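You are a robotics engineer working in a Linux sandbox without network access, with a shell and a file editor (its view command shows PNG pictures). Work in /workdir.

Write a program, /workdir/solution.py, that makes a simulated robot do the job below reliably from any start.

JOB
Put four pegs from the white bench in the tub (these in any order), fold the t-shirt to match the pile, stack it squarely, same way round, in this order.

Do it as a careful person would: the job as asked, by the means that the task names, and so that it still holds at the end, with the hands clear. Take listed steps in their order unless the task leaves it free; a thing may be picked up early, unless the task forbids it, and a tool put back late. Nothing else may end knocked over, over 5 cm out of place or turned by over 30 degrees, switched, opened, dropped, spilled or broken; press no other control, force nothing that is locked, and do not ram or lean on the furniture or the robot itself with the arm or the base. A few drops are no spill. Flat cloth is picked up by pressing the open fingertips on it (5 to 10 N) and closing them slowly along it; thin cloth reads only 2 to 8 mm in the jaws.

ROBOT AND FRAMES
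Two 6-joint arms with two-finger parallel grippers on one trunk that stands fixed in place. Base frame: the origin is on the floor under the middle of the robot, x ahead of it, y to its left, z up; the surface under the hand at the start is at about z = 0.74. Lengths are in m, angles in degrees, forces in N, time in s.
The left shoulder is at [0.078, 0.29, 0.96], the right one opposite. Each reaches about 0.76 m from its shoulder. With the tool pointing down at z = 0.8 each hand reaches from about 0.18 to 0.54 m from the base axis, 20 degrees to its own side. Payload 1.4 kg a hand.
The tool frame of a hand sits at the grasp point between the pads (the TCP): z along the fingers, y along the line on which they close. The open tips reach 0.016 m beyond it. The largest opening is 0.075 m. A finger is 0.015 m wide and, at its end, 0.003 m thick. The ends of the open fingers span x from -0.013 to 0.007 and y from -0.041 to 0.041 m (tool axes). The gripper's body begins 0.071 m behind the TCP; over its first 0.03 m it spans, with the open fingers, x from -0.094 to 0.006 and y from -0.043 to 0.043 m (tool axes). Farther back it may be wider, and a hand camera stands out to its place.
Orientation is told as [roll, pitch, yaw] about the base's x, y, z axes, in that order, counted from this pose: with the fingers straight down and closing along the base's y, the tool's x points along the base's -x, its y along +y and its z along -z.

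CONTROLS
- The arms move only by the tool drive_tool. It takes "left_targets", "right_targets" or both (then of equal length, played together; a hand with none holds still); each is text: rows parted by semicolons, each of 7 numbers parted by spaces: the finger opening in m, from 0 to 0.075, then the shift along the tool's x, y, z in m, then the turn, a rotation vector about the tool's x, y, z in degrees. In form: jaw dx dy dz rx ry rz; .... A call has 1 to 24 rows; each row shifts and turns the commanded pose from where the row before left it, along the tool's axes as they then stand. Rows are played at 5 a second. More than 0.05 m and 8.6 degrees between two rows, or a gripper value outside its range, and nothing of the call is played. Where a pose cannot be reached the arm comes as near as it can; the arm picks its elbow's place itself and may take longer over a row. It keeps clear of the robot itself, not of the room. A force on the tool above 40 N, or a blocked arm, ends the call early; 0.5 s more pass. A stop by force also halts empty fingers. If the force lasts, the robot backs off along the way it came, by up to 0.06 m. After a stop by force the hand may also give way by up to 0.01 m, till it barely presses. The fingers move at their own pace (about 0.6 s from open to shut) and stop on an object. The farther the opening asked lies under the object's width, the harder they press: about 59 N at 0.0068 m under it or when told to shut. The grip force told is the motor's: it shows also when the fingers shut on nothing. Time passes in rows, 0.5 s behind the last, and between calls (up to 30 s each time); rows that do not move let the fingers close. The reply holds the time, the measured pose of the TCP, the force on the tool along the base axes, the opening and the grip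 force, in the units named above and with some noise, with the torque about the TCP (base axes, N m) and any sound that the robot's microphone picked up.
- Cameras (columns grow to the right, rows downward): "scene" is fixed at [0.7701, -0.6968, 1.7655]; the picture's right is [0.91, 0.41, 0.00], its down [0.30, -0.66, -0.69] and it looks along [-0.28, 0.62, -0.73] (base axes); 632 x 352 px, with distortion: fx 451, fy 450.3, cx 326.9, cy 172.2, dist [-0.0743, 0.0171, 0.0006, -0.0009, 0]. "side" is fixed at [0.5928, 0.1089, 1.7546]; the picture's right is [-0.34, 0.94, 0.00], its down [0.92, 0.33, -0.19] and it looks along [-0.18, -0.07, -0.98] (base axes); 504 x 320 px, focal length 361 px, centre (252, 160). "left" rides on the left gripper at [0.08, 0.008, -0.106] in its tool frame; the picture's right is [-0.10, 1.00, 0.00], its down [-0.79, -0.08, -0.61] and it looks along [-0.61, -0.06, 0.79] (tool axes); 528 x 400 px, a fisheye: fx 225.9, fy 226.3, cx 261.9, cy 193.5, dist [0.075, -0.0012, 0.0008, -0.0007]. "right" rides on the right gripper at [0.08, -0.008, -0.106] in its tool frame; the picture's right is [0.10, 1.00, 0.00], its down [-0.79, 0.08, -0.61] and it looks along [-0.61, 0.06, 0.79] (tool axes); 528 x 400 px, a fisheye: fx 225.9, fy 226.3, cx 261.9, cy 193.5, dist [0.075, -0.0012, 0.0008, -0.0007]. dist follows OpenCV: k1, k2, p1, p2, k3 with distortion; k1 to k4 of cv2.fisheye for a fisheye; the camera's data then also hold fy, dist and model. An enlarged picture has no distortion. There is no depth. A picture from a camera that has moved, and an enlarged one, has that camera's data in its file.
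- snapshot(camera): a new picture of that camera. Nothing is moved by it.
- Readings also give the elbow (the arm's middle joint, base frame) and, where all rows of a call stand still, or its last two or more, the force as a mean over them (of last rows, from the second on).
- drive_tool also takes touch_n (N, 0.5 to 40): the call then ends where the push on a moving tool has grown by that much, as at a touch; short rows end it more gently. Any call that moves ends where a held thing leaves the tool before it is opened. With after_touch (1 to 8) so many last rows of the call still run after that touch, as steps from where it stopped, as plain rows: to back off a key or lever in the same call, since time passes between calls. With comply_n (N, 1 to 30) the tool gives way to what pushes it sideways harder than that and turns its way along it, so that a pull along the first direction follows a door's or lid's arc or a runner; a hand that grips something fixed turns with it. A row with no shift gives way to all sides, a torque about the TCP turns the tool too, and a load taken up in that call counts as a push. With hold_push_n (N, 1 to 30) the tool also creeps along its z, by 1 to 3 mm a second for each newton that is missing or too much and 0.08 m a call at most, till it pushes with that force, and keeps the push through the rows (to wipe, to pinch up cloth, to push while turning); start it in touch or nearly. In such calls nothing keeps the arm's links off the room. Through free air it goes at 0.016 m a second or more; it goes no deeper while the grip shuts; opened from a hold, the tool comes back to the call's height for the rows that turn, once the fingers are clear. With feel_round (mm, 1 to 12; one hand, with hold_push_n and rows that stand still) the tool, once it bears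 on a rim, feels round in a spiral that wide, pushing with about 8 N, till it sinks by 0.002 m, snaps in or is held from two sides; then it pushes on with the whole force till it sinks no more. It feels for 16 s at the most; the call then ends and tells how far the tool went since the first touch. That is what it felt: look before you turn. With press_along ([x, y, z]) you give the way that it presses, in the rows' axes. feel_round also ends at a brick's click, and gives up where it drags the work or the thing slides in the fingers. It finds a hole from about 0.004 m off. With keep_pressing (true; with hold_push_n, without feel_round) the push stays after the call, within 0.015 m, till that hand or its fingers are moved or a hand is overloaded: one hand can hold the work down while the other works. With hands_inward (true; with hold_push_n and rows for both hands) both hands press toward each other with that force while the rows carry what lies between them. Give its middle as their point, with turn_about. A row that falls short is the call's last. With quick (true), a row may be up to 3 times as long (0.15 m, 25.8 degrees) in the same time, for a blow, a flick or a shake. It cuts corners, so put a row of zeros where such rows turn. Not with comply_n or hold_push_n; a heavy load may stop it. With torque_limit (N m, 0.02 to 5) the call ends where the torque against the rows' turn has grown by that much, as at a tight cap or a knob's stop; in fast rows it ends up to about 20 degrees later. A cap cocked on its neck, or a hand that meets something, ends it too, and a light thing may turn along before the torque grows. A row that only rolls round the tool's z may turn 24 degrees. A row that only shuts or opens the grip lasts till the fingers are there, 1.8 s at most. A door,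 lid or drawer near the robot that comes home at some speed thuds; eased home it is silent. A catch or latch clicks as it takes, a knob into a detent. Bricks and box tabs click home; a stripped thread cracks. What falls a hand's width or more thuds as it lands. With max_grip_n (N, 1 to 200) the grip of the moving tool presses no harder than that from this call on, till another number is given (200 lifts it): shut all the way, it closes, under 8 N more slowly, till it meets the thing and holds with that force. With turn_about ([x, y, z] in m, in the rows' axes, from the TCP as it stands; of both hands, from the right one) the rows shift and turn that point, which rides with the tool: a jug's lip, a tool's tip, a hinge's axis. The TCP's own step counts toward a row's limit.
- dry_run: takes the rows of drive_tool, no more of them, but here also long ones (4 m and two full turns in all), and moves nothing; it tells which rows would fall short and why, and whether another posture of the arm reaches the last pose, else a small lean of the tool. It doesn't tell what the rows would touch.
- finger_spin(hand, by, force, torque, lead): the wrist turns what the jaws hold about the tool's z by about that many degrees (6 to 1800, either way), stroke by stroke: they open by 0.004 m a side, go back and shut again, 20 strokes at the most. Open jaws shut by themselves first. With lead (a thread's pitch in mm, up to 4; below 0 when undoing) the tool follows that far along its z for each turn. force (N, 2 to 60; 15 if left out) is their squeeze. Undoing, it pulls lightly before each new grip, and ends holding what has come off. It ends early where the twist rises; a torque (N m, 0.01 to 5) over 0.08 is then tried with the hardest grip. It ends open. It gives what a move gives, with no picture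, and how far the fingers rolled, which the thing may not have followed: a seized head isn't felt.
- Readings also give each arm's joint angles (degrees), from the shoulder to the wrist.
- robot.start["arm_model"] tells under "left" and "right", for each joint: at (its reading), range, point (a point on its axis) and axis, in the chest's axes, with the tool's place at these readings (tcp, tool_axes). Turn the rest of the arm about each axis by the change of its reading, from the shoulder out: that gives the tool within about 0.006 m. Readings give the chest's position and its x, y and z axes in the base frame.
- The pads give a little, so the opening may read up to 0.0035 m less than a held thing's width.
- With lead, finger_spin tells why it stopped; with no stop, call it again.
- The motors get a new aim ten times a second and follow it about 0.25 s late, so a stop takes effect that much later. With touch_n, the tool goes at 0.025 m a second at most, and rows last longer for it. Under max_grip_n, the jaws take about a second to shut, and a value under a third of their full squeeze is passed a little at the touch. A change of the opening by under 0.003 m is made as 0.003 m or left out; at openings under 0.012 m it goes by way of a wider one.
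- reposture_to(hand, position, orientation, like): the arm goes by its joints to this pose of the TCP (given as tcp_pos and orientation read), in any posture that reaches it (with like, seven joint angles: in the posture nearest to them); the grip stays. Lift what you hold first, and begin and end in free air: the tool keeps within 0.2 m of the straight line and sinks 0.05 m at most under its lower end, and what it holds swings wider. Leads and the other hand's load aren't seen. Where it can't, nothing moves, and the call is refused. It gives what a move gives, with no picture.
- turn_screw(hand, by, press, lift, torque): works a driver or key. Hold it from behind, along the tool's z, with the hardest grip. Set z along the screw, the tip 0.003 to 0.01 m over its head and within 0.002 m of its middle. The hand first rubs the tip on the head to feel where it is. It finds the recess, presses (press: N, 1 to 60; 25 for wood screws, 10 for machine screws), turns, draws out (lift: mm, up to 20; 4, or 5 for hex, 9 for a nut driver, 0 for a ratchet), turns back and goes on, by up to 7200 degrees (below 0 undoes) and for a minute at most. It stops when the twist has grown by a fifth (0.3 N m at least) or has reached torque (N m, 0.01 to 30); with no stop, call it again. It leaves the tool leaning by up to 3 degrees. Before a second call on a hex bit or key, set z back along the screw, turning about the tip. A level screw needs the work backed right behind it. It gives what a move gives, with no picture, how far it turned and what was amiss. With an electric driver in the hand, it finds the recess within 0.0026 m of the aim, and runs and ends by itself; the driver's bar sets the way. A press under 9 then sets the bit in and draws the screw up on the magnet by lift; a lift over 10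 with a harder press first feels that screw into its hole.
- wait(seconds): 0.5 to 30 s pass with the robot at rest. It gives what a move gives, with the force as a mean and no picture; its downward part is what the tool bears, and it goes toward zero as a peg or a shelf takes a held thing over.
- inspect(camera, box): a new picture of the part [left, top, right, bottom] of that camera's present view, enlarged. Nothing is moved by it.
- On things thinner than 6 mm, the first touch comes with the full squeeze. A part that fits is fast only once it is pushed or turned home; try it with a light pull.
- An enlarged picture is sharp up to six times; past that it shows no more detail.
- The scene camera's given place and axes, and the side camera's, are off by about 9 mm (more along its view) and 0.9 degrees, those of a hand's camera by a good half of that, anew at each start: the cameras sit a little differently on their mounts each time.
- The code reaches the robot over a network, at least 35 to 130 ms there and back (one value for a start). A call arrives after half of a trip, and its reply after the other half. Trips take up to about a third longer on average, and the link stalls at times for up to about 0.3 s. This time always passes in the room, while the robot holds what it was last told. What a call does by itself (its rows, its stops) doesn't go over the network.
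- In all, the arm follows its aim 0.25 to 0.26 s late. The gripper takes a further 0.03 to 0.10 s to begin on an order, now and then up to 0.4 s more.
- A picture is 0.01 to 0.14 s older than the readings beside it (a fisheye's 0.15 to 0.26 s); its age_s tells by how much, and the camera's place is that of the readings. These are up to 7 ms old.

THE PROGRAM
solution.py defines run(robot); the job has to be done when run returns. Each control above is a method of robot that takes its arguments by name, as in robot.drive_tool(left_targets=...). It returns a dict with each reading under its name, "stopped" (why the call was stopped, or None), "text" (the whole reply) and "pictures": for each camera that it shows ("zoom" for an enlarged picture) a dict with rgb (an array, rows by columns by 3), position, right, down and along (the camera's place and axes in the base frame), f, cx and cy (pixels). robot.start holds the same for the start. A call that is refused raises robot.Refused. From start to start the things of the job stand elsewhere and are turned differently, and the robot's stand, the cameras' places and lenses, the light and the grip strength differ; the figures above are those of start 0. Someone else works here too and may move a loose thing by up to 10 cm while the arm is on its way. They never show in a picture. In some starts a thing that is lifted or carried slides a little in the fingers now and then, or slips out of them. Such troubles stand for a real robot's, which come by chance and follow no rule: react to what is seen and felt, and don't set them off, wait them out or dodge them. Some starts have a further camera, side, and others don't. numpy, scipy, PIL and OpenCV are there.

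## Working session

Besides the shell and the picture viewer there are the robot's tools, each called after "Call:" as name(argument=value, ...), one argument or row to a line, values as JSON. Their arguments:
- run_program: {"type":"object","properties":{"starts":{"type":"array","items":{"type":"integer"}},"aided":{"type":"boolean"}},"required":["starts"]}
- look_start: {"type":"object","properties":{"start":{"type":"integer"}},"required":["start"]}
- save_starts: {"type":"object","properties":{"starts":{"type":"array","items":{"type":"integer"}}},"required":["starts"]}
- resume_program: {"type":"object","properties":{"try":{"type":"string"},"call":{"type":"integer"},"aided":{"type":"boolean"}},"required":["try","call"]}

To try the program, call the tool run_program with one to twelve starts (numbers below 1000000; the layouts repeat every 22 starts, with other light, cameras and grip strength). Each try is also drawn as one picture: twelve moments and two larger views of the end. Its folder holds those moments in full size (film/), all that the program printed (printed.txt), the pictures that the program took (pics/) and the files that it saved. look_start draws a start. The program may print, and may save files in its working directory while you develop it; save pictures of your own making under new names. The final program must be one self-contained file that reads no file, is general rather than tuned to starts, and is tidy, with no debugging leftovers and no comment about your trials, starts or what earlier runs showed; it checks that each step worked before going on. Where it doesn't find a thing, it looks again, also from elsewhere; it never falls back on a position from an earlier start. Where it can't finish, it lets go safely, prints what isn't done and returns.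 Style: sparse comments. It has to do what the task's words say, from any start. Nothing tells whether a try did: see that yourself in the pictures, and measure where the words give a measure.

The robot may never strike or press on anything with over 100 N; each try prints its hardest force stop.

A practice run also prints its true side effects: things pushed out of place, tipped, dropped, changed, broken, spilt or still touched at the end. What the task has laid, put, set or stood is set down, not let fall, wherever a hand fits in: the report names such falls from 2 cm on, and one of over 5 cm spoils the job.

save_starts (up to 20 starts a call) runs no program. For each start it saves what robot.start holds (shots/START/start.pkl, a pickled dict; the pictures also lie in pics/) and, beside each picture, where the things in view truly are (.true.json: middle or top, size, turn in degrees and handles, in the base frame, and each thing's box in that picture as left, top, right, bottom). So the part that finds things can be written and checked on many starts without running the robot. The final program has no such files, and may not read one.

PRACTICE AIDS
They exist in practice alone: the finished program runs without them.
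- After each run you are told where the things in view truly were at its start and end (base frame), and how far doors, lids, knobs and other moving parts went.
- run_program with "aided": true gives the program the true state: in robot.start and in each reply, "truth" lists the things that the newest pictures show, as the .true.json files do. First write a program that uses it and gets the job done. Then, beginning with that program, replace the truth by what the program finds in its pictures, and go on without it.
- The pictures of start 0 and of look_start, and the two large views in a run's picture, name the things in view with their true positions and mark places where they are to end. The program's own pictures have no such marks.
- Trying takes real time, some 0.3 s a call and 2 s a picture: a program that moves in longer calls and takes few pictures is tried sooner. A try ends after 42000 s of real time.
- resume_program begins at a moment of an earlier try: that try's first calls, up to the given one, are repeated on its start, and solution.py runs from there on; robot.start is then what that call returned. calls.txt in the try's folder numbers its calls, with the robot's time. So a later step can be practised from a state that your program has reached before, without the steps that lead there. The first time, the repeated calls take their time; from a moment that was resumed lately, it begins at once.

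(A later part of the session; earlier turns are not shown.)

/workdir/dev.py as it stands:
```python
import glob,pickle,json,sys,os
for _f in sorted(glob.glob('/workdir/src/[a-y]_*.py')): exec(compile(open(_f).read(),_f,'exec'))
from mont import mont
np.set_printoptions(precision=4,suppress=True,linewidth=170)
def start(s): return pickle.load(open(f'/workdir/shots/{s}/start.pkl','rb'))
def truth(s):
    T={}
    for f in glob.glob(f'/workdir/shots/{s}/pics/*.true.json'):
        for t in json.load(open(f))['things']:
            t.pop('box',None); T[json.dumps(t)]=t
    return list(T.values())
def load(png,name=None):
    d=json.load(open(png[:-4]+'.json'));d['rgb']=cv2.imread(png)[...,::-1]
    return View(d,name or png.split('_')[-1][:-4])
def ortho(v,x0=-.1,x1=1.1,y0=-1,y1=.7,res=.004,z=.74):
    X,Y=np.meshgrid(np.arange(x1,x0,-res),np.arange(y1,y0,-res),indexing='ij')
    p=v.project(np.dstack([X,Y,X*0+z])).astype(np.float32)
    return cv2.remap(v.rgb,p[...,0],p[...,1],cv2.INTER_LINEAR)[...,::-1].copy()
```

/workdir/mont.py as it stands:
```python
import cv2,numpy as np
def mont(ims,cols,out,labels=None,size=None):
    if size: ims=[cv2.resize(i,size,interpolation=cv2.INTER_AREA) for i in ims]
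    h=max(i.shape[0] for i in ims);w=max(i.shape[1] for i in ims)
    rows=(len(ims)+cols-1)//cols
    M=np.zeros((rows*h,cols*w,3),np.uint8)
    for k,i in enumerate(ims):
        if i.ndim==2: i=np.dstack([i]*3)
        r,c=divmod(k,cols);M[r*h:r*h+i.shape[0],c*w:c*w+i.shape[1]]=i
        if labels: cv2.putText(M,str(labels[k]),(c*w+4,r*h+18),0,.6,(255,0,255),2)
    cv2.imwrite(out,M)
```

```bash
cd /workdir; cat src/j_stack.py exp/devlib.py exp/e8.py; cat sim/ts.py
```

```text
# ---------------------------------------------------------------- stacking

PACKET_THICKNESS = 0.025
PILE_GAP = 0.035
# A pushed pile follows the fingers best when a point this far ahead of its middle runs straight ahead.
PUSH_PIVOT = 0.07


def turning_place(berth):
    """Where the pile's corners clear the packet, and a hand fits between the pile and the trunk."""
    return np.array([max(berth.origin[0], 0.44), berth.origin[1] - 0.04])


class Stack:
    """Brings the pile up to the packet, slides the packet onto it, and takes the pile back to its place."""

    def __init__(self, bench):
        self.bench, self.body = bench, bench.body
        self.home = None
        self.laid = False

    def load(self, packet):
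        """One step toward having the packet on the pile."""
        pile, frame = self.bench.pile, packet.frame
        berth = Frame(frame.world([-packet.half[0] - PILE_GAP - PILE_HALF[0], 0]), frame.yaw)
        askew = abs(wrap(berth.yaw - pile.yaw))
        goal = turning_place(berth) if askew > 20 else berth.origin
        log("load", berth.local(pile.origin), wrap(pile.yaw - berth.yaw))  #DEV
        if askew > 7 and norm(goal - pile.origin) < 0.05:
            self.turn_pile(berth if askew > 20 else Frame(pile.origin, berth.yaw))
        elif (abs(berth.axes @ (goal - pile.origin)) > [0.025, 0.018]).any():
            self.draw_pile(goal)
        else:
            self.slide_packet(packet)

    def take_back(self):
        """One step toward having the pile in its place."""
        pile, home = self.bench.pile, self.home
        if abs(wrap(pile.yaw - home.yaw)) > 45:
            yaw = home.yaw + np.clip(wrap(heading(home.origin - pile.origin) + 90 - home.yaw), -25, 25)
            self.turn_pile(Frame(turning_place(pile), yaw))
        else:
            self.push_home()

    def draw_pile(self, goal):
        """Slides the bare pile with the fingertips pressed on its middle."""
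        pile = self.bench.pile
        self.home = self.home or pile
        self.body.room.boxes.pop("pile", None)
        steps = [(0, 0.07), (0, 0.014), (0, -0.002), (0.5, -0.002), (1, -0.002), (1, 0.07)]
        shift = goal - pile.origin + 0.01 * unit(goal - pile.origin)
        plan = self.body.plan({"right": [Station(at(pile.origin + share * shift, PILE_TOP + up), 0, LEVEL, STIFF)
                                         for share, up in steps]}, OPEN)
        if not plan:
            raise Failure("the pile cannot be reached")
        draw([pile.origin, goal], "draw", self.bench)  #DEV
        self.bench.pile_goal = Frame(goal, pile.yaw)
        move = Move(self.body).begin(plan, OPEN).take(plan, 1, speed=0.2).take(plan, 2, speed=0.045).press(["right"], V.get("drag", 7), 2)
        move.take(plan, 3, 4, speed=0.15).pause(1).press(["right"], 0).take(plan, 5, speed=0.2).park().play()

    def turning(self, goal, side, gap=0.03):
        """A plan for turning the pile by pushing near two opposite corners."""
        pile, spin, paths = self.bench.pile, wrap(goal.yaw - self.bench.pile.yaw), {}
        steps = [(0, gap, 0.11), (0, gap, 0.01), *((share, 0.007, 0.01) for share in np.linspace(0, 1, 5)),
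                 (1, gap, 0.014), (1, 1.5 * gap, 0.11)]
        for hand, yaw in zip(HANDS, pile.yaw + 90 * side + np.array([0, 180])):
            paths[hand] = []
            for share, off, up in steps:
                frame = Frame(pile.origin + share * (goal.origin - pile.origin), yaw + share * spin)
                spot = frame.world([-PILE_HALF[side % 2] - off, np.sign(spin) * (0.03 - PILE_HALF[1 - side % 2])])
                out = self.body.arm[hand].bearing(spot)
                paths[hand].append(Station(at(spot, BENCH + up), out + 15 * way(2 * (frame.yaw - out))[1],
                                           SUPPLE, STIFF, 25 * frame.axes[0]))
        crossed = any(abs(swivel([paths[h][k].tip for h in HANDS])) > 100 for k in (0, -1))
        return None if crossed else self.body.plan(paths, 0.004)

    def turn_pile(self, goal):
        self.body.room.boxes.pop("pile", None)
        plan = next(filter(None, (cheapest(self.turning(goal, side, gap) for side in range(4)) for gap in (0.03, 0.018))), None)
        if not plan:
            raise Failure("the pile cannot be turned")
        log("turn", plan.cost, goal.origin, goal.yaw)  #DEV
        draw(goal.world(corners_of(PILE_HALF))); draw([tip_of(p)[:2] for p in plan.poses["left"]])  #DEV
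        draw([tip_of(p)[:2] for p in plan.poses["right"]], "turn", self.bench)  #DEV
        self.bench.pile_goal = goal
        move = Move(self.body).begin(plan, 0.004).take(plan, 1, speed=0.17).take(plan, 2, speed=0.05)
        move.take(plan, 3, -3, speed=0.1).pause(1).take(plan, -2, -1, speed=0.2).park().play()

    def slide_packet(self, packet):
        """Draws the packet by its fold up over the pile's collar end; it never hangs, so it stays folded."""
        frame, pile = packet.frame, self.bench.pile
        grips = Shape(self.bench.grid, self.bench.shirt).end_grips(packet)
        end = V.get("end", 0.028) - PILE_HALF[0]
        course = [at(frame.world(grips - [0.005, 0]), BENCH + 0.055)]
        course += [at(pile.world(grips * [0, 1.03] + [along, 0]), PILE_TOP + up)
                   for along, up in ((PILE_HALF[0], 0.04), (end + 0.07, 0.036), (end, 0.02))]
        draw(frame.world(corners_of(packet.half))); draw(frame.world(grips), "carry", self.bench)  #DEV
        hold = either_way(self.body, [Pinch(point, frame.yaw + 180 - side * V.get("splay", 0)) for point, side in zip(frame.world(grips), (1, -1))], course, V.get("swipe", 0), firm=SQUARE, jaw=0.048)
        hold.pinch()
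        self.laid, self.bench.pile_top = True, PILE_TOP + PACKET_THICKNESS
        hold.release(hold.lift().take(hold.plan, 0, -3, speed=0.15), hold.plan)

    def is_home(self, tolerance):
        corners = corners_of(PILE_HALF)
        return not self.home or abs(self.home.local(self.bench.pile.world(corners)) - corners).max() < tolerance

    def pushing(self, side):
        """A plan for pushing on one side of the pile with both fingertips, along a curve that ends at its place."""
        pile, home = (Frame(frame.origin, frame.yaw + 90 * side) for frame in (self.bench.pile, self.home))
        first, spin = pile.world([PUSH_PIVOT, 0]), wrap(home.yaw - pile.yaw)
        short = 0.03 if norm(home.origin - pile.origin) > 0.12 else 0
        shift = home.world([PUSH_PIVOT - short, 0]) - first
        aside = wrap(heading(shift) - pile.yaw - spin / 2)
        drift, most = np.clip(aside, -8, 8), min(45, 150 * norm(shift))
        share = np.linspace(0, 1, 3 + int(norm(shift) / 0.06))
        yaws = pile.yaw + spin * share + np.clip((aside - drift) * np.pi / 2, -most, most) * np.sin(np.pi * share)
        track = np.vstack([[0, 0], np.cumsum(way((yaws[1:] + yaws[:-1]) / 2 + drift), 0)])
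        track = first + track * (shift @ home.axes[0]) / (track[-1] @ home.axes[0])
        steps = [(0, 0.04, 0.11), (0, 0.035, 0.012)] + [(k, 0.004, 0.012) for k in range(len(track))] + [(-1, 0.035, 0.02), (-1, 0.045, 0.11)]
        return self.body.plan({"right": [
            Station(at(track[k] - way(yaws[k]) * (PUSH_PIVOT + PILE_HALF[side % 2] + off), BENCH + up), yaws[k],
                    SUPPLE if up > 0.1 else (0.6, 0.08, 0.6), STIFF, 32 * way(yaws[k])) for k, off, up in steps]}, OPEN)

    def push_home(self):
        pile = self.bench.pile
        self.body.room.boxes.pop("pile", None)
        for side in np.argsort(-way(90 * np.arange(4)) @ pile.local(self.home.origin))[:2]:
            plan = self.pushing(side)
            log("push", side, plan and plan.cost, self.home.local(pile.origin), pile.yaw - self.home.yaw)  #DEV
            if priced(plan, 0, 60):
                draw(self.home.world(corners_of(PILE_HALF)))  #DEV
                draw([tip_of(pose)[:2] for pose in plan.poses["right"]], "push", self.bench)  #DEV
                self.bench.pile_goal = self.home
                return Move(self.body).begin(plan, OPEN).take(plan, 1, speed=0.17).take(plan, 2, speed=0.05) \
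                    .take(plan, 3, -3, speed=0.1).pause(1).take(plan, -2, -1, speed=0.2).park().play()
        raise Failure("the pile cannot be pushed back to its place")
import time, traceback, pickle
np.set_printoptions(precision=3,suppress=True,linewidth=200)
_T0=time.time(); _S={'t':0,'n':0,'truth':None,'lines':[]}
def _f(x):
    if isinstance(x,(float,np.floating)): return round(float(x),4)
    if isinstance(x,(list,tuple)): return [_f(y) for y in x]
    return x
def log(*a):
    with open('log.txt','a') as f: print('[%d %.0fs %.0f]'%(_S['n'],_S['t'],time.time()-_T0),*map(_f,a),file=f)
class Spy:
    def __init__(s,r):
        s.r=r; s.start=dict(r.start); s.Refused=r.Refused; _S['truth']=r.start.get('truth'); _S['robot']=s
        _S['model']=s.start.get('arm_model')
    def __getattr__(s,k):
        def f(**kw):
            _S['n']+=1
            o=getattr(s.r,k)(**kw)
            _S['t']=o.get('time_s',_S['t'])
            if 'truth' in o and any(t['name']=='teal t-shirt' for t in o['truth']): _S['truth']=o['truth']
            for l in o['text'].split('\n'):
                if k in('drive_tool','wait','reposture_to') and not l.startswith(('left_','right_','chest','time_s')) and l and 'allow a turn' not in l and 'stops so far' not in l: log('  >',l[:150])
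            return o
        return f
_REC=[]
def keep(name,now):
    if len(_REC)<20 and 'BOT' not in globals():
        _REC.append((name,{k:v for k,v in now.items() if k not in('pictures','truth')},now['pictures'][name]))
        if len(_REC)==20: pickle.dump((dict(_REC[0][1],arm_model=_S['model']),_REC),open('rec.pkl','wb'))
def shirt():
    t=[t for t in _S['truth'] or [] if t['name']=='teal t-shirt']; return t[0] if t else None
def _dump(label,sights,**more):
    V=[dict({k:v for k,v in s.__dict__.items() if k not in('masks','colour')},clear=np.packbits(s.masks['clear']>0)) for s in sights]
    with open('steps.pkl','ab') as f: pickle.dump(dict(label=label,n=_S['n'],t=_S['t'],sights=V,lines=_S['lines'],truth=shirt(),**more),f)
    _S['lines']=[]
def draw(points,label=None,bench=None):
    _S['lines'].append(np.array(points))
    if label:
        _dump(label,bench.sights,pile=bench.pile and(bench.pile.origin,bench.pile.yaw),outline=None if bench.shirt is None else bench.grid.outline(bench.shirt).points)
        t=shirt()
        if t: log('truth',{k:v for k,v in t.items() if k not in('name','centre','corners','box')})
def held(tag):
    if 'BOT' in globals(): log(tag,[BOT.held(h) for h in HANDS])
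    if tag!='pinch': _dump(tag,[_S['eyes'].look(c) for c in (['scene'] if tag=='hang' else ['scene','right'])])
def let_go(b):
    high=[h for h in HANDS if b.tip(h)[2]>.82 and b.row[h].jaw==0 and b.width(h)>.0006]
    if high:
        p=b.plan({h:[Station([.36,.03+SIGN[h]*.12,.77],b.arm[h].bearing([.4,0]))] for h in HANDS},.03)
        Move(b).take(p,0,speed=.25).attempt()
    m=Move(b);low=[h for h in HANDS if b.tip(h)[2]<.86]
    if low: m.press(low,0).grip(low,.04).pause(2).follow({h:[(m.last(h)[0]+UP*.08-at(way(b.arm[h].bearing(b.tip(h))),0)*.015,m.last(h)[1])] for h in low},.2).attempt(max_grip_n=200)
def run(robot):
    robot=Spy(robot); b=Body(robot); B=Bench(b); P=Pegs(B); S=Shirt(B); K=Stack(B); _S['eyes']=B.eyes
    V.update(variant(robot)); log('variant',V)
    if 'BOT' in globals() and not BOT.pegs: B.survey();B.find_edge()
    else: B.get_bearings()
    if not B.pile: B.search()
    pickle.dump((_S['model'],B.eyes.errors,[b.arm[h].bias for h in HANDS],B.edge.origin,B.edge.yaw,B.pile.origin,B.pile.yaw),open('state.pkl','wb'))
    for k in range(9):
        try:
            if B.find_pegs(): P.store_one()
            elif P.tub_in_the_way(): P.mind_heap();P.set_tub_aside()
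            else: break
        except Failure as e:
            log('FAIL',e); let_go(b)
        B.survey()
    pushes=0
    for k in range(V.get('steps',STEPS)):
        if time.time()-_T0>LIMIT-1500*(S.stage=='loose') or not B.tub or P.tub_in_the_way(): break
        V['lax']=k>=11 or time.time()-_T0>4800
        try:
            if K.laid:
                if K.is_home(.012) or pushes>3: break
                pushes+=1;K.take_back()
            elif S.stage=='packet': K.load(S.packet() or squared(Shape(B.grid,B.shirt),90))
            else: S.work()
        except Failure as e:
            log('FAIL',e); let_go(b)
        except Exception:
            log('FAIL',traceback.format_exc()); let_go(b); break
        B.survey()
    draw(B.pile.world(corners_of(PILE_HALF)),'end',B)
    if K.laid:
        with contextlib.suppress(Failure): B.look_closer('right',B.pile.origin);B.survey()
    if K.laid and not P.tub_is_home() and time.time()-_T0<LIMIT:
        try: P.return_tub()
        except Failure as e: log('FAIL',e); let_go(b)
        B.survey()
    log('END',k,S.stage,K.laid,BOT.score() if 'BOT' in globals() else '')
V={};STEPS=26;LIMIT=7200
def variant(robot):
    if 'BOT' in globals(): return getattr(BOT,'V',{})
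    L=[1,2,4,5,9,11,12,14,15,17,20,21];s=which(robot);k=L.index(s) if s in L else 1
    return dict(speed=[.4,.3,.4][k%3],slope=[(.25,.18),(.25,.18),(.24,.15)][k%3],wipe=[.03,0][k%2],swipe=[0,0,.02,.02][k%4],splay=50*(k in(1,3,6,8)),end=.032)
# side tow lab: ts.py "[dict(pile=(x,y,yaw),...)]" cols
from lab import *
HALF=np.array([.118,.105]);BASE=np.array([.06,-.3])
def towing(packet,pile,grip,L,a=-45,k=(.12,.14)):
    first,last=packet.world(grip),pile.world([grip[0],HALF[1]+.03]);s=np.linspace(0,1,13)[:,None]
    P=[first,first+k[0]*way(packet.yaw-90+a),last+k[1]*pile.axes[1],last];t=sum(c*s**i*(1-s)**(3-i)*p for i,(c,p) in enumerate(zip((1,3,3,1),P)))
    d=np.r_[0,np.cumsum(norm(np.diff(t,axis=0)))];w=np.exp(-d/L);w=(w-w[-1])/(1-w[-1]);return t,pile.yaw+(packet.yaw-pile.yaw)*w
def one(a):
    k,V=a;P=V.get('pile',(.47,-.55,0));r=Rig(near=.2,pile=(P[:2],P[2]),**V.get('kw',{}));X=np.load('/workdir/tmp/%s.npy'%V.get('pk','pk_1_')).astype(float)
    X[:,0]+=.44-(X[:,0].max()+X[:,0].min())/2;r.c.place(X);r.move({},.5);X=r.c.X[:,:3].astype(float);lo,hi=X.min(0),X.max(0)
    pk=Frame((lo+hi)/2,90);half=((hi-lo)/2)[1::-1];grip=np.array([V.get('gx',0),V.get('ins',.03)-half[1]])
    t,y=towing(pk,r.pile,grip,V.get('L',.17),V.get('a',-45));F=[];h='right';up=V.get('up',(.015,.04,.015));z=np.full(len(t),.74+up[0]);z[-2:]=.76+up[1]/2+up[0]/2,.781+up[1]
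    t=np.vstack([t,r.pile.world([[grip[0],e] for e in(.05,-.03,V.get('end',.02)-HALF[1])])]);y=np.r_[y,[r.pile.yaw]*3];z=np.r_[z,.781+np.array([up[1],(up[1]+up[2])/2,up[2]])]
    def snap(l=''):
        c=r.c.X[:,:2].mean(0);box=(c[0]-.17,c[0]+.17,c[1]-.17,c[1]+.17);res=.0017;im=cv2.resize(r.c.picture(res,box),(200,200));px=lambda p:np.int32(([box[1],box[3]]-p)[:,::-1]/res)
        cv2.polylines(im,[px(r.pile.world(np.array([[1,1],[1,-1],[-1,-1],[-1,1]])*[.122,.1075]))],True,(0,0,255));F.append((im,l))
    r.snap=snap;jaw=V.get('jaw',.048);snap(str(k));lean=V.get('lean',0)
    A=lambda yaw,l:facing(yaw,l,yaw+90);G=lambda p,z,j,yaw=90,l=0:{h:(at(p,z)-TIP*A(yaw,l)[:,2],A(yaw,l),j)}
    r.move(G(t[0]+[jaw/2,0],.85,jaw),.3);r.move({},.5);r.move(G(t[0]+[jaw/2,0],.735,jaw),.3);r.move({},.5);r.move(G(t[0],.74,0),.8);snap()
    for i in range(1,len(t)):
        r.move(G(t[i],z[i],0,y[i],lean*min(i/3,1)),norm(t[i]-t[i-1])/V.get('speed',.2))
        if i in(4,10,12,13,14): snap()
    r.move({},.3);r.move(G(t[-1],z[-1],.028,y[-1],lean),.5);e=t[-1]+V.get('wipe',0)*way(y[-1]-90);r.move(G(e,z[-1],.028,y[-1],lean),.3);r.move(G(e,z[-1]+.1,.028,y[-1],lean),.5);r.move({},.8);snap()
    print(k,V,'\n   ',r.score(),flush=True);r.c.X[:,2]=1.6-r.c.X[:,2];snap('below');return F
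if __name__=='__main__': sheet(one,list(enumerate(eval(sys.argv[1]))),9)
```

```bash
cd /workdir; ls runs | tail -20; ls runs/018* runs/019* 2>/dev/null | head -40; cat runs/018*/printed.txt | head -20; tail -5 runs/018*/calls.txt; tail -5 runs/019*/calls.txt; cat show.py; cat tmp/v3.py
```

```text
016_start2
016_start20
016_start21
016_start4
016_start5
016_start9
017_start1
017_start11
017_start12
017_start14
017_start15
017_start17
017_start2
017_start20
017_start21
017_start4
017_start5
017_start9
018_start14
019_start12
runs/018_start14:
calls.txt
film
film.png
pics
printed.txt
solution.py

runs/019_start12:
calls.txt
film
film.png
pics
printed.txt
solution.py
1798756444.9209638 ['arm_model', 'chest axes', 'chest position', "left joints allow a turn about the tool's z of", 'left_contact_force', 'left_elbow', 'left_grasp_force', 'left_gripper_width', 'left_joint angles', 'left_orientation', 'left_tcp_pos', 'left_wrist_torque', 'pictures', 'right_contact_force', 'right_elbow', 'right_grasp_force', 'right_gripper_width', 'right_joint angles', 'right_orientation', 'right_tcp_pos', 'right_wrist_torque', 'stopped', 'text', 'time_s'] []
['pictures', 'stopped', 'taken', 'text']
37 48.1 s drive_tool
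38 53.5 s drive_tool
39 55.7 s drive_tool
40 58.1 s drive_tool
41 58.2 s snapshot
37 48.7 s drive_tool
38 54.1 s drive_tool
39 56.3 s drive_tool
40 58.6 s drive_tool
41 58.7 s snapshot
# usage: show.py dir... [res=] [cols=] [only=labels] [cam=]
exec(open('/workdir/dev.py').read())
def log(*a): pass
def steps(d):
    out=[]
    with open(d+'/steps.pkl','rb') as f:
        while True:
            try: s=pickle.load(f)
            except Exception: return out
            S=[]
            for v in s['sights']:
                o=Sight.__new__(Sight);o.__dict__.update(v);h,w=o.rgb.shape[:2];o.masks={'clear':np.unpackbits(v['clear'])[:h*w].reshape(h,w).astype(np.float32)}
                patch=o.project(at(Grid((0.3,-0.65),(0.8,0.4),0.02).xy,BENCH));patch=o.rgb[tuple(patch[o.inside(patch)].astype(int).T[::-1])];patch=patch if len(patch)>20 else o.rgb[::8,::8].reshape(-1,3)
                o.white=np.median(patch[patch.min(1)>=np.percentile(patch.min(1),80)],0);o.colour=np.moveaxis(o.rgb/np.float32(np.maximum(o.white,1)),-1,0);S.append(o)
            s['sights']=S;out.append(s)
def top(s,box=(.17,.85,-.36,.38),res=.004,z=.75,cam=None,lines=True):
    X,Y=np.meshgrid(np.arange(box[1],box[0],-res),np.arange(box[3],box[2],-res),indexing='ij');im=np.zeros(X.shape+(3,),np.uint8)
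    for v in s['sights'][::-1]:
        if cam and v.name!=cam: continue
        p=v.project(np.dstack([X,Y,X*0+z])).astype(np.float32);m=cv2.remap(v.masks['clear'],p,None,1)>(.5 if not cam else -1)
        im[m]=np.clip(cv2.remap(v.rgb,p,None,cv2.INTER_CUBIC)[m]/v.white*235,0,255)[:,::-1]
    px=lambda p:np.int32((np.array([box[1],box[3]])-np.array(p)[:,:2])[:,::-1]/res)
    if lines:
        for l in s['lines']: cv2.polylines(im,[px(l)],len(l)==4 or len(l)>30,(0,255,255) if len(l)==2 else(0,0,255))
        if s.get('pile'): cv2.polylines(im,[px(Frame(*s['pile']).world(corners_of(PILE_HALF)))],True,(255,0,0))
    return im
if __name__=='__main__':
    K=dict(res=.004,cols=10,only=None,cam=None,box=(.17,.85,-.36,.38),z=.75,lines=True);K.update({a.split('=')[0]:eval(a.split('=')[1]) for a in sys.argv[1:] if '=' in a});ims=[];L=[]
    for d in [a for a in sys.argv[1:] if '=' not in a]:
        for s in steps(d):
            if 'pile' not in s or K['only'] and s['label'] not in K['only']: continue
            b=K['box']
            if s['label']=='push' or s['label']=='end' and s['outline'] is None: b=(b[0],b[1],s['pile'][0][1]-(b[3]-b[2])/2,s['pile'][0][1]+(b[3]-b[2])/2)
            ims.append(top(s,b,K['res'],K['z'],K['cam'],K['lines']));L.append(d.rstrip('/').split('/')[-1].split('start')[-1]+' '+s['label'])
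    mont(ims,K['cols'],'/workdir/v/a.png',L)
exec(open('show.py').read().split("if __name__")[0])
ims=[];L=[]
for n in (1,2,11,12,14,17):
    S=[s for s in steps('runs/017_start%d'%n) if 'pile' in s]
    i=[s['label'] for s in S].index('draw')
    print(n,[(v.name,v.rgb.shape) for v in S[i]['sights']],S[i]['n'],S[i-1]['n'],S[i-2]['n'])
    a=top(S[i-1],(.26,.58,-.25,.3),.0012,.76,'side');b=top(S[i],(.26,.58,-.02,.3),.0012,.77,'side',False);c=top(S[i],(.26,.58,-.02,.3),.0012,.77,'scene',False)
    ims.append(np.hstack([a,b,c]));L.append('%d'%n)
mont(ims,2,'v/a.png',L)
```

```bash
cd /workdir; for s in 1 2 11 12 14 17; do echo "== $s"; grep -n "packet\|seen" runs/017_start$s/log.txt | grep -B1 -m1 packet | cut -c1-220; done; cat sim/go.py; cat tmp/ed.py
```

```text
== 1
173:[240 395s 5676] seen [['tub', array([0.488, 0.379]), -180], ['pile', array([ 0.462, -0.505]), 12]] 0.8677
174:[240 395s 5676] packet [0.411 0.152] 90.0 [0.093 0.105] 0.0412 0.8217
== 2
179:[237 411s 6392] seen [['tub', array([0.512, 0.378]), -180], ['pile', array([ 0.532, -0.454]), 18]] 0.8707
180:[237 411s 6392] packet [0.385 0.145] 94.0 [0.099 0.106] 0.0279 0.8083
== 11
129:[189 328s 4790] seen [['tub', array([0.483, 0.376]), 0], ['pile', array([ 0.471, -0.604]), 0]] 0.8592
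130:[189 328s 4790] packet [0.392 0.167] 93.0 [0.079 0.1  ] 0.0689 0.8304
== 12
139:[202 330s 4677] seen [['tub', array([0.482, 0.38 ]), -180], ['pile', array([ 0.512, -0.422]), -25]] 0.8139
140:[202 330s 4677] packet [0.445 0.151] 93.0 [0.093 0.109] 0.0363 0.8036
== 14
119:[187 292s 3218] seen [['tub', array([0.535, 0.392]), 90], ['pile', array([ 0.475, -0.634]), -16]] 0.7887
120:[187 292s 3218] packet [0.401 0.156] 90.0 [0.107 0.106] 0.0089 0.9667
== 17
177:[245 408s 6385] seen [['tub', array([0.427, 0.379]), 90], ['pile', array([ 0.431, -0.578]), 11]] 0.8314
178:[245 408s 6385] packet [0.387 0.152] 94.0 [0.107 0.101] 0.0139 0.9693
# usage: go.py sid[:seed] ... [key=value]; runs solution.py on the stand-in, logs in tmp/w/<sid>_<seed>/
import shutil,time,traceback
from world import *
KW={a.split('=')[0]:eval(a.split('=',1)[1]) for a in sys.argv[1:] if '=' in a};SRC=open('/workdir/solution.py').read()
def one(a):
    sid,seed=(list(map(int,a.split(':')))+[0])[:2];d=f'/workdir/tmp/w/{sid}_{seed}';shutil.rmtree(d,ignore_errors=True);os.makedirs(d);os.chdir(d)
    kw=dict(KW);VV=kw.pop('V',[{}]);VV=dict(VV[seed%len(VV)]);kw.update(VV.pop('kw',{}));b=world(sid,seed,**kw);b.V=VV;b.depth=VV.get('depth');G={'BOT':b};exec(compile(SRC,'/workdir/solution.py','exec'),G);t0=Frame(b.tub.origin,b.tub.yaw);p0=b.pile.origin.copy();t=time.time()
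    try: G['run'](b)
    except Exception: return a+' '+traceback.format_exc()[-700:]
    F=[l.split('FAIL')[1].strip()[:40] for l in open('log.txt') if 'FAIL' in l]
    return f"{a} t={b.t:.0f}/{time.time()-t:.0f} pegs {sum((abs(b.tub.local(f.origin))<.05).all() for f in b.pegs)} tub {norm(b.tub.origin-t0.origin):.3f} {wrap(b.tub.yaw-t0.yaw):.0f} pile {norm(b.pile.origin-p0):.3f} {b.issues[:3]} {len(F)} {sorted(set(F))}"
if __name__=='__main__':
    from multiprocessing import Pool
    cv2.setNumThreads(0)
    for o in Pool(2).imap(one,[a for a in sys.argv[1:] if '=' not in a]): print(o,flush=True)
def sub(f,a,b,n=1):
    p='/workdir/'+(f if '/' in f else 'src/'+f+'.py');s=open(p).read();assert s.count(a)>=1,(f,a[:70]);assert n!=1 or s.count(a)==1,('many',f,a[:70]);open(p,'w').write(s.replace(a,b))
def cut(f,a,b,new):
    p='/workdir/'+(f if '/' in f else 'src/'+f+'.py');s=open(p).read();i=s.index(a);j=s.index(b,i) if b else len(s);open(p,'w').write(s[:i]+new+s[j:])
```

```bash
cd /workdir; grep -h "  >" runs/017_*/log.txt | sed 's/^\[[^]]*\] *//' | sed 's/[0-9.]\+/N/g' | sort | uniq -c | sort -rn | head -30; grep -h "FAIL" runs/017_*/log.txt | sed 's/^\[[^]]*\] *//' | sed 's/[0-9.]\+/N/g' | sort | uniq -c | sort -rn | head -20; cat sim/world.py; sed -n 1,200p sim/bot.py
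```

```text
      6 > left hand out of reach, approached as far as the arm can: row N (row N: the arm would meet the robot's body; short by N m and N degrees)
      4 > right hand out of reach, approached as far as the arm can: row N (row N: the arm would meet the robot's body; short by N m and N degrees)
      3 > left hand out of reach, approached as far as the arm can: row N (row N: joint N at its end (N is at the shoulder); short by N m and N degrees)
      2 > stopped in row N (right hand): the force on the tool passed its limit at N N (the readings are from after the stop) (hand on the robot's body); the 
      1 > the left wrist leant on something, up to N N
      1 > heard: thud, thud, thud
      1 > heard: thud, thud
      6 FAIL the pile cannot be reached
      5 FAIL a movement was stopped (out of reach)
      4 FAIL the fingers missed the cloth
      2 FAIL the tub has moved
      2 FAIL a movement was stopped (stopped in row N (right hand): the force on the tool passed its limit at N N (the readings are from after the stop) (hand on the robot's body); the commanded pose is now the measured one)
      1 FAIL Traceback (most recent call last):
# stand-in worlds for the 22 layouts
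from bot import *
def truth(s):
    T={}
    for f in glob.glob(f'/workdir/shots/{s}/pics/*.true.json'):
        for t in json.load(open(f))['things']: t.pop('box',None);T[json.dumps(t)]=t
    return list(T.values())
NEAR={0:.27,1:.23,2:.2,4:.25,5:.14,6:.26,7:.16,8:.25,9:.22,10:.27,11:.14,12:.29,13:.12,14:.2,15:.27,16:.22,17:.26,18:.14,19:.21,20:.2,21:.16,3:.2}
PILE={16:(.416,-.532),11:(.468,-.615),14:(.479,-.642),17:(.461,-.575),18:(.396,-.473),12:(.55,-.46),0:(.6,-.6)}
def world(sid,seed=0,pegs=True,flat=None,**kw):
    T=truth(sid);rng=np.random.default_rng(seed+sid);L=sid%22
    b=Bot(sid,near=NEAR[L],pile=(PILE.get(L,(.48,-.56)),rng.uniform(-18,18)),seed=seed,left=.65 if L in(21,6,1,12,16) else .47,**kw)
    b.tub=[Frame(t['top'],t['yaw']) for t in T if t['name']=='peg tub'][0]
    if pegs: b.pegs=[Frame(t['centre'],t['yaw']) for t in T if t['name']=='peg']
    else: b.tub=Frame((.48,.39),0)
    b.setboxes();c=[t['centre'] for t in T if t['name']=='teal t-shirt'][0]
    H=np.load('/workdir/sim/heaps.npy');X=H[rng.integers(len(H))].astype(float);X[:,:2]=Frame(c,rng.uniform(0,360)).world(X[:,:2]-X[:,:2].mean(0));b.c.place(X);b.awake=.2
    if flat: b.c.flat(flat[:2],*flat[2:])
    return b
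def heap(seed):
    r=Rig(near=.1,pile=((.5,-2),0),seed=seed);g=r.rng;r.c.flat((.55,0),g.uniform(0,360),g.choice([-1,1]));h='left';r.depth=2
    for k in range(12):
        p=r.c.X[g.integers(r.c.N),:2].astype(float);G=lambda p,z,j:{h:(at(p,z),DOWNWARD,j)}
        r.move(G(p,.9,.04),.3);r.move({},.5);r.move(G(p,.752,.04),.3);r.move({},.4);r.move(G(p,.755,0),.7);r.move(G((.55,0),1.35,0),1.2);r.move({},.8)
        r.move({h:(at((.55,0),.84),facing(g.uniform(-170,170)),0)},1.2);r.move({},.3);r.move({h:(*r.cmd[h][:2],.04)},.3);r.move(G((.55,0),1.1,.04),.8)
        if k and np.ptp(r.c.X[:,:2],axis=0).max()<.25+.01*k: break
    return r.c.X[:,:3].copy()
if __name__=='__main__':
    from multiprocessing import Pool
    H=Pool(2).map(heap,range(24));np.save('/workdir/sim/heaps.npy',H);print([(np.ptp(X,axis=0)*100).round().astype(int).tolist() for X in H])
# stand-in robot: kinematic arms, local cloth, simple cameras
import sys,pickle,json,glob,os
sys.path[:0]=['/workdir','/workdir/sim']
for _f in('a_kin','b_cam'): exec(compile(open(f'/workdir/src/{_f}.py').read(),f'/workdir/src/{_f}.py','exec'))
from cloth import Cloth,fish
from mont import mont
PILETEX=np.zeros((250,220,3),np.uint8);PILETEX[:]=(48,120,118);fish(PILETEX,110,165,1.);cv2.ellipse(PILETEX,(110,0),(62,55),0,0,180,(30,85,85),3)
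class Rig:
    """cloth + two floating grippers"""
    def __init__(s,near=.27,pile=((.48,-.58),0),seed=0,left=.55,byaw=0,fr=.5,**kw):
        s.fr=fr;s.c=Cloth(**kw);s.rng=np.random.default_rng(seed);s.near=near;s.pile=Frame(*pile);s.t=0;s.awake=1.;s.film=[];s.every=None;s.depth=None;s.tub=None;s.pegs=[];s.got={}
        s.bench=Frame(Frame((0,0),byaw).world([near+.42,left-.72]),byaw);s.setboxes()
        s.cmd={h:[np.array([.3,SIGN[h]*.3,1.3]),DOWNWARD.copy(),OPEN] for h in HANDS};s.p={h:list(v) for h,v in s.cmd.items()};s.f={h:s.cmd[h][0].copy() for h in HANDS}
        s.pin={h:[] for h in HANDS};s.closing={h:False for h in HANDS};s.ten=np.zeros(3);s.geo=9;s.press={h:0 for h in HANDS}
    def setboxes(s): s.c.boxes([(at(s.bench.origin,.64),s.bench.yaw,[.42,.72,.1],s.fr),(at(s.pile.origin,.72),s.pile.yaw,[.122,.1075,.061],.6),([0,0,.87],0,[.125,.38,.03],.3)]+([(at(s.tub.origin,.72),s.tub.yaw,[.065,.055,.07],.3)] if s.tub else []))
    def layers(s,xy):
        X=s.c.X[:,:3].astype(float);T=s.c.T;a=X[T[:,0],:2];u=X[T[:,1],:2]-a;v=X[T[:,2],:2]-a;d=xy-a;den=u[:,0]*v[:,1]-u[:,1]*v[:,0]+1e-15
        p=(d[:,0]*v[:,1]-d[:,1]*v[:,0])/den;q=(u[:,0]*d[:,1]-u[:,1]*d[:,0])/den;B=np.c_[1-p-q,p,q]
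        return sorted([(B[t]@X[T[t],2],t,B[t],(u[t],v[t],den[t])) for t in np.where(B.min(1)>=0)[0]],key=lambda l:-l[0])
    def floor(s,xy): return .781 if (abs(s.pile.local(xy))<[.1,.088]).all() else .74
    def grab(s,h):
        pos,ax,jaw=s.p[h];F=s.hf(h);z=(pos+ax[:,2]*TIP)[2]
        for f in s.pegs+[s.tub]:
            if f and((z<.756 and(abs(f.local(F.origin))<[.035,.015]).all()) if f is not s.tub else(z<.785 and abs((abs(f.local(F.origin))-[.065,.055]).max())<.018)):
                s.got[h]=(f,F.local(f.origin),f.yaw-F.yaw,.0027 if f is s.tub else .014);return
        tips=[pos+ax[:,2]*TIP+ax[:,1]*k*jaw/2 for k in(-1,0,1)]
        L=[[l for l in s.layers(t[:2]) if l[0]>t[2]-.012] for t in tips];n=[len(l) for l in L]
        if max(n)==0: return
        if min(n[0],n[2])==0 and max(n[0],n[2])>0: k=0 if n[0] else 2;take=s.depth or 8
        else: k=1 if n[1] else 0;take=s.depth or s.rng.choice([2,2,3,4])
        for i,(z,t,b,(u,v,den)) in enumerate(L[k][:take]):
            d=ax[:2,0]*.006;p=(d[0]*v[1]-d[1]*v[0])/den;q=(u[0]*d[1]-u[1]*d[0])/den;db=np.array([-p-q,p,q])
            for e in((-1,1) if abs(db).max()<.45 else(0,)):
                w=b+e*db;x=w@s.c.X[s.c.T[t],:3];o=ax.T@(x-pos)-[0,(k-1)*jaw/2,0]
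                s.pin[h].append(dict(v=s.c.T[t],w=w,o=o,k=k-1,i=i,end=np.array([e*.006,0,TIP-.002])+[0,(k-1)*-.003*i,-.003*(min(take,n[k])-1-i)*(k==1)]))
        if all(s.pin.values()):
            s.geo=min(max(norm(a['w']@s.c.U[a['v']]-b['w']@s.c.U[b['v']]),a['w']@s.c.geo[np.ix_(a['v'],b['v'])]@b['w']-.005) for a in s.pin['left'] for b in s.pin['right'])
    def hf(s,h): p,a,_=s.p[h];return Frame(p+a[:,2]*TIP,heading(a[:,1]))
    def rigid(s):
        for h,(f,xy,yaw,w) in list(s.got.items()):
            R=[(g,f.local(g.origin),g.yaw-f.yaw) for g in s.pegs if f is s.tub and norm(g.origin-f.origin)<.055];F=s.hf(h);f.__init__(F.world(xy),F.yaw+yaw)
            for g,o,y in R: g.__init__(f.world(o),f.yaw+y)
            if s.cmd[h][2]>w+.004 and s.cmd[h][2]>s.p[h][2]: del s.got[h];s.setboxes()
        was=Frame(s.pile.origin,s.pile.yaw);lt=s.__dict__.setdefault('lt',{});C=[]
        for h in HANDS:
          for e in(-1,1):
            p,a,j=s.p[h];t=p+a[:,2]*TIP+a[:,1]*e*j/2;d=t[:2]-lt.get((h,e),t)[:2];lt[h,e]=t;L=s.pile.local(t);g=np.array([.125,.112])-abs(L)
            if s.pin[h] or t[2]>.795: continue
            for f in s.pegs:
                if h not in s.got and j<.008 and t[2]<.755 and(abs(f.local(t))<[.039,.01]).all(): f.origin=f.origin+d/2
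            if g.min()>.02 and s.press[h]>2: s.pile.origin=s.pile.origin+d/2
            elif t[2]<.775 and -.005<g.min()<.02: C.append((t[:2],was.local(t[:2]-d)))
        for t,l in C*6:
            L=s.pile.local(t);g=np.array([.125,.112])-abs(L);k=g.argmin()
            if g[k]<=0: continue
            n=-np.eye(2)[k]*np.sign(L[k]);u=np.eye(2)[1-k];r=np.array([-L[1],L[0]])/.14;f=n*g[k]+u*np.clip((L-l)@u,-.8*g[k],.8*g[k]);f=f/(1+(unit(f)@r)**2)
            s.pile=Frame(s.pile.world(f),s.pile.yaw+np.degrees(f@r/.14))
        if norm(was.origin-s.pile.origin)>0:
            s.setboxes()
            if(abs(was.local(s.c.X[:,:2]))<.14).all(1).mean()>.8: s.c.X[:,:2]=s.pile.world(was.local(s.c.X[:,:2]))
    def held(s,h): return np.mean([p['w']@s.c.U[p['v']] for p in s.pin[h][:2]],0) if s.pin[h] else None
    def tick(s):
        c=s.c;s.t+=.025;pos={}
        for h in HANDS:
            s.f[h]=s.f[h]+(s.cmd[h][0]-s.f[h])*.2;pos[h]=s.f[h].copy();ax=s.p[h][1]=s.p[h][1]@turn(turn_of(s.p[h][1].T@s.cmd[h][1])*.2)
            low=pos[h]+ax[:,2]*TIP;pen=s.floor(low)+.002-(low[2]-abs(ax[2,1])*s.p[h][2]/2-abs(ax[2,0])*.008);s.press[h]=max(pen,0)*500;pos[h][2]+=max(pen,0)
        d=pos['left']-pos['right'];T=max(norm(d)-s.geo,0)/(2/500+1/600) if all(s.pin.values()) else 0;s.ten=unit(d)*T
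        for h in HANDS:
            s.p[h][0]=pos[h]-SIGN[h]*s.ten/500;j=s.p[h][2];g=s.cmd[h][2]
            if g<j-.002 and not s.closing[h] and not s.pin[h]: s.closing[h]=True;s.grab(h)
            if g>=j-1e-4: s.closing[h]=False
            if g>j+.002 and j>.012 and s.pin[h]: s.pin[h]=[];s.awake=1.5
            s.p[h][2]=j+np.clip(g-j,-.0015 if s.pin[h] else -.003,.003)
        n=0;s.rigid()
        for h in HANDS:
            p,ax,j=s.p[h]
            for q in s.pin[h]:
                q['o']+=np.clip(q['end']-q['o'],-.0006,.0006);c.PV[n]=q['v'];c.PB[n,:3]=q['w'];c.PC[n]=q['w']@c.X[q['v']];c.PG[n,:3]=p+ax@(q['o']+[0,q['k']*j/2,0]);n+=1
        k=0
        for h in HANDS:
            p,ax,j=s.p[h]
            for a,b,r0,r1 in([[-.012,j/2,-.025],[-.04,j/2,-.07],.008,.03],[[-.012,-j/2,-.025],[-.04,-j/2,-.07],.008,.03],[[-.044,0,-.1],[-.044,0,-.17],.045,.04],[[.087,0,-.116],[0,0,-.118],.018,.01]):
                if norm(c.X[:,:3]-p-ax@a).min()<.09: c.CAP[k,:,:3]=[p+ax@a,ax@(np.array(b)-a),[r0,r1-r0,0]];k+=1
        if n: s.awake=1.5
        if s.awake>0: s.awake-=.025;c.m.set(npin=n,ncap=k);c.run(25)
        if s.every and int(s.t/s.every)!=int((s.t-.025)/s.every) and s.awake>0: s.snap()
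    def snap(s,label=None,tilt=0,res=.004):
        box=(.13,.87,-.78,.42);im=s.c.picture(res,box,tilt);P=lambda p:(int((box[3]-p[1])/res),int((box[1]-p[0])/res))
        if not tilt:
            for f,hx,hy in[(s.pile,.122,.1075),(s.bench,.42,.72)]+([(s.tub,.065,.055)] if s.tub else []):
                cv2.polylines(im,[np.array([P(f.world([a*hx,b*hy])) for a,b in((1,1),(1,-1),(-1,-1),(-1,1))])],True,(60,60,200))
            for h in HANDS:
                if s.p[h][0][2]<1.0 or s.pin[h]: cv2.circle(im,P(s.p[h][0]),3,(255,0,0) if h=='left' else(0,0,255),-1)
        s.film.append((im,label or '%.0f'%s.t))
    def show(s,out='/workdir/v/a.png',cols=6): mont([f[0] for f in s.film],cols,out,[f[1] for f in s.film])
    def move(s,goals,secs):
        a={h:list(s.cmd[h]) for h in goals};n=max(1,round(secs/.025));r={h:turn_of(a[h][1].T@g[1]) for h,g in goals.items()}
        for i in range(1,n+1):
            for h,g in goals.items(): s.cmd[h]=[a[h][0]+(g[0]-a[h][0])*i/n,a[h][1]@turn(r[h]*i/n),g[2] if len(g)>2 else a[h][2]]
            s.tick()
    def point(s,u,d):
        c=s.c;D=norm(c.U-[u,d]);k=np.argsort(D)[:6];A=np.c_[c.U[k]-[u,d],np.ones(6)];return np.linalg.lstsq(A,c.X[k,:3].astype(float),rcond=None)[0][2]
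    def score(s,frame=None):
        L=(frame or s.pile).local(s.c.X[:,:2]);lo,hi=L.min(0),L.max(0);neck=s.point(0,.03);top=s.layers(s.point(0,.07)[:2])
        m=np.zeros((400,400),np.uint8)
        for t in s.c.T: cv2.fillConvexPoly(m,(L[t]*500+200).round().astype(np.int32),1)
        (cx,cy),(a,b),ang=cv2.minAreaRect(L.astype(np.float32));sw=abs(wrap(ang,180))>45
        return dict(edges=(np.r_[hi,-lo]-[.122,.1075]*2).round(3).tolist(),size=np.round([b,a] if sw else[a,b],3).tolist(),yaw=round(wrap(ang,90)),fill=round(float(m.sum()*4e-6/((a+.002)*(b+.002))),2),neck=(frame or s.pile).local(neck).round(3).tolist(),
                    up=bool(top and s.c.front[top[0][1]] and s.c.U[s.c.T[top[0][1]],1].mean()<.12),z=np.percentile(s.c.X[:,2],[0,100]).round(3).tolist())
class Bot(Rig):
    class Refused(Exception): pass
    def __init__(s,sid,err=.003,noside=False,**kw):
        Rig.__init__(s,**kw);S=pickle.load(open(f'/workdir/shots/{sid}/start.pkl','rb'));s.S=S;s.issues=[]
        s.arm={h:Arm(h,S['arm_model'][h],np.array(S['chest position'])) for h in HANDS};s.cam={k:dict(v) for k,v in S['pictures'].items() if not(noside and k=='side')};s.mount={}
        for h in HANDS:
            p,a=s.arm[h].tcp0,s.arm[h].axes0;s.cmd[h]=[p,a,OPEN];s.p[h]=[p,a,OPEN];s.f[h]=p;v=View(s.cam[h],h);s.mount[h]=(a.T@(v.pos-p),a.T@v.axes)
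        s.raw={h:s.cmd[h][:2] for h in HANDS};s.off={k:s.rng.normal(0,err,3) for k in s.cam};s.start=dict(S,pictures=s.cam)
    def reply(s,text='',stopped=None,pictures={}):
        o={'time_s':s.t,'text':text,'stopped':stopped,'pictures':pictures,'chest position':s.S['chest position']}
        for h in HANDS:
            p,a,j=s.p[h];q=s.arm[h].solve(p,a)[0];n=len({x['i'] for x in s.pin[h]})
            o.update({h+'_tcp_pos':p.tolist(),h+'_orientation':Rotation.from_matrix(a@DOWNWARD).as_euler('xyz',degrees=True).tolist(),h+'_gripper_width':max(j,.0021*n,s.got[h][3] if h in s.got else 0),h+'_grasp_force':59*(j<.002),
                      h+'_contact_force':(-SIGN[h]*s.ten+UP*s.press[h]+s.rng.normal(0,1,3)).tolist(),h+'_joint angles':np.insert(q,2,0).tolist()})
        return o
    def drive_tool(s,quick=False,**k):
        R={h:np.array([[float(x) for x in r.split()] for r in k[h+'_targets'].split(';')]) for h in HANDS if h+'_targets' in k};n=len(next(iter(R.values())));assert n<=24;text=''
        for i in range(n):
            G={}
            for h,r in R.items():
                r=r[i];m=3 if quick else 1
                if norm(r[1:4])>.05*m or norm(r[4:])>8.6*m: raise s.Refused(f'row too long {h} {i} {r}')
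                p,a=s.raw[h];p,a=s.raw[h]=p+a@r[1:4],a@turn(r[4:]);G[h]=(*s.relax(h,p,a),r[0])
            Q={h:s.arm[h].solve(*G.get(h,s.cmd[h])[:2]) for h in HANDS};B=[s.arm[h].balls(Q[h][0],s.p[h][2]) for h in HANDS]
            bad=[h+' limit '+str(Q[h][0].round()) for h in R if Q[h][1].min()<-.5]
            d=(norm(B[0][:,None,:3]-B[1][:,:3])-B[0][:,None,3]-B[1][:,3]).min()
            if d<-.008: bad.append('meet %.3f'%d)
            for h,b in zip(HANDS,B):
                e=(norm(np.maximum(abs(b[3:,:3]-[0,0,.87])-[.125,.38,.027],0))-b[3:,3]).min()
                if e<-.003: s.issues.append(f'{s.t:.0f} {h} platform {e:.3f}')
                if (b[:-4,2]-b[:-4,3]).min()<.738: s.issues.append(f'{s.t:.0f} {h} bench')
                if (s.bench.local(b)[:,1]+b[:,3]).max()>.75: s.issues.append(f'{s.t:.0f} {h} wall')
            if bad: text='out of reach '+str(bad);s.issues.append(f'{s.t:.0f} row {i}/{n} {text}');break
            still=all(abs(r[i,1:]).max()<1e-6 for r in R.values());dj=max(abs(G[h][2]-s.p[h][2]) for h in G)
            s.move(G,max(.2,dj/.06) if still else .2)
            if norm(s.ten)>22: s.issues.append(f'{s.t:.0f} tension {norm(s.ten):.0f}')
        s.move({},.6);return s.reply(text)
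    def relax(s,h,p,a):
        t=p+a[:,2]*TIP;z=s.floor(s.cmd[h][0]+s.cmd[h][1][:,2]*TIP)-.0035
        if t[2]>=z: return p,a
        q=s.arm[h].solve(p,a)[0];m=q;F=0
        for k in range(4):
            d=s.arm[h].pressing(m);Z=lambda F:(lambda p,a:p[2]+a[2,2]*TIP)(*s.arm[h].forward(q-F*d));F+=(z-Z(F))/(Z(F+1)-Z(F));m=q-F*d
        return s.arm[h].forward(m)
    def reposture_to(s,hand,position,orientation,like=None): s.raw[hand]=(np.array(position),Rotation.from_euler('xyz',orientation,degrees=True).as_matrix()@DOWNWARD);s.move({hand:s.raw[hand]},1);return s.reply()
    def wait(s,seconds): s.move({},seconds);return s.reply()
    def camera(s,name):
        d=dict(s.cam[name])
        if name in HANDS:
            p,a,_=s.p[name];d['position']=p+a@s.mount[name][0];d['right'],d['down'],d['along']=(a@s.mount[name][1]).T
        return d
    def render(s,d,name):
        v=View(d,name);v.pos=v.pos+s.off[name];w,h=v.size;key=(name,round(d['f'],1),round(d['cx'],1),w,h);C=s.__dict__.setdefault('rays',{})
        if key not in C: C[key]=cv2.resize(v.local_rays(np.dstack(np.meshgrid((np.arange(w//4)+.5)*w/(w//4)-.5,(np.arange(h//4)+.5)*h/(h//4)-.5))).astype(np.float32),(w,h))
        ray=C[key]@v.axes.T.astype(np.float32);rz=np.minimum(ray[...,2],-1e-3);im=np.zeros((h,w,3),np.float32);im[:]=(190,135,95);Z=np.full((h,w),9,np.float32)
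        def slab(f,half,z,col):
            t=(z-v.pos[2])/rz;L=f.local(v.pos[:2]+ray[...,:2]*t[...,None]).astype(np.float32);m=(abs(L[...,0])<half[0])&(abs(L[...,1])<half[1])&(t>0);Z[m]=t[m]
            im[m]=col if col is not None else cv2.remap(PILETEX,110-L[...,1]*1000,125-L[...,0]*1000,cv2.INTER_LINEAR)[m]
        slab(s.bench,(.42,.72),.739,(205,203,198))
        for z in(.745,.763): slab(s.pile,(.122,.1075),z,(28,80,78))
        slab(s.pile,(.122,.1075),.78,None)
        if s.tub:
            for z in(.75,.79): slab(s.tub,(.065,.055),z,(175,140,25))
        for f in s.pegs: slab(f,(.039,.009),.75,(160,45,35))
        slab(Frame((0,0),0),(.125,.38),.9,(70,70,72))
        c=s.c;X=c.X[:,:3].astype(float);z,I,A=c.draw(v.project(X),norm(X-v.pos),np.c_[c.U,.45+.55*abs(c.normals()@[-.3,.35,.89]),X[:,2]],c.T,w,h);m=z<Z
        im[m]=c.colour(z,I,A,max(.6,.008*v.focal[0]/norm(X.mean(0)-v.pos)))[m];Z=np.minimum(Z,z)
        for hand in HANDS:
            for k,b in enumerate(s.arm[hand].balls(s.arm[hand].solve(*s.p[hand][:2])[0],s.p[hand][2])):
                r=b[:3]-v.pos;l=norm(r)
                if l>.06 and r@v.axes[:,2]>0: im[(ray@(r/l).astype(np.float32)>np.sqrt(1-min(.75*b[3]/l,.99)**2))&(Z>l-b[3])]=(215,215,215) if k in(0,1,5,6,7) else(50,50,50)
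        return dict(d,rgb=np.clip(cv2.GaussianBlur(im,(0,0),.6)+s.rng.normal(0,1.5,im.shape),0,255).astype(np.uint8))
    def snapshot(s,camera): s.move({},.1);return s.reply(pictures={camera:s.render(s.camera(camera),camera)})
    def inspect(s,camera,box):
        s.move({},.1);d=s.camera(camera);v=View(d,camera);l,t,r,b=box;R=v.local_rays(np.array([[l,t],[r,t],[l,b],[r,b]])-.5);xy=R[:,:2]/np.maximum(R[:,2:],.3);lo,hi=xy.min(0),xy.max(0)
        f=min((v.size/(hi-lo)).min(),v.focal[0]*6);c=v.size/2-(lo+hi)/2*f
        d={k:d[k] for k in('position','right','down','along','rgb')};d.update(f=f,cx=c[0],cy=c[1]);return s.reply(pictures={'zoom':s.render(d,camera)})
```

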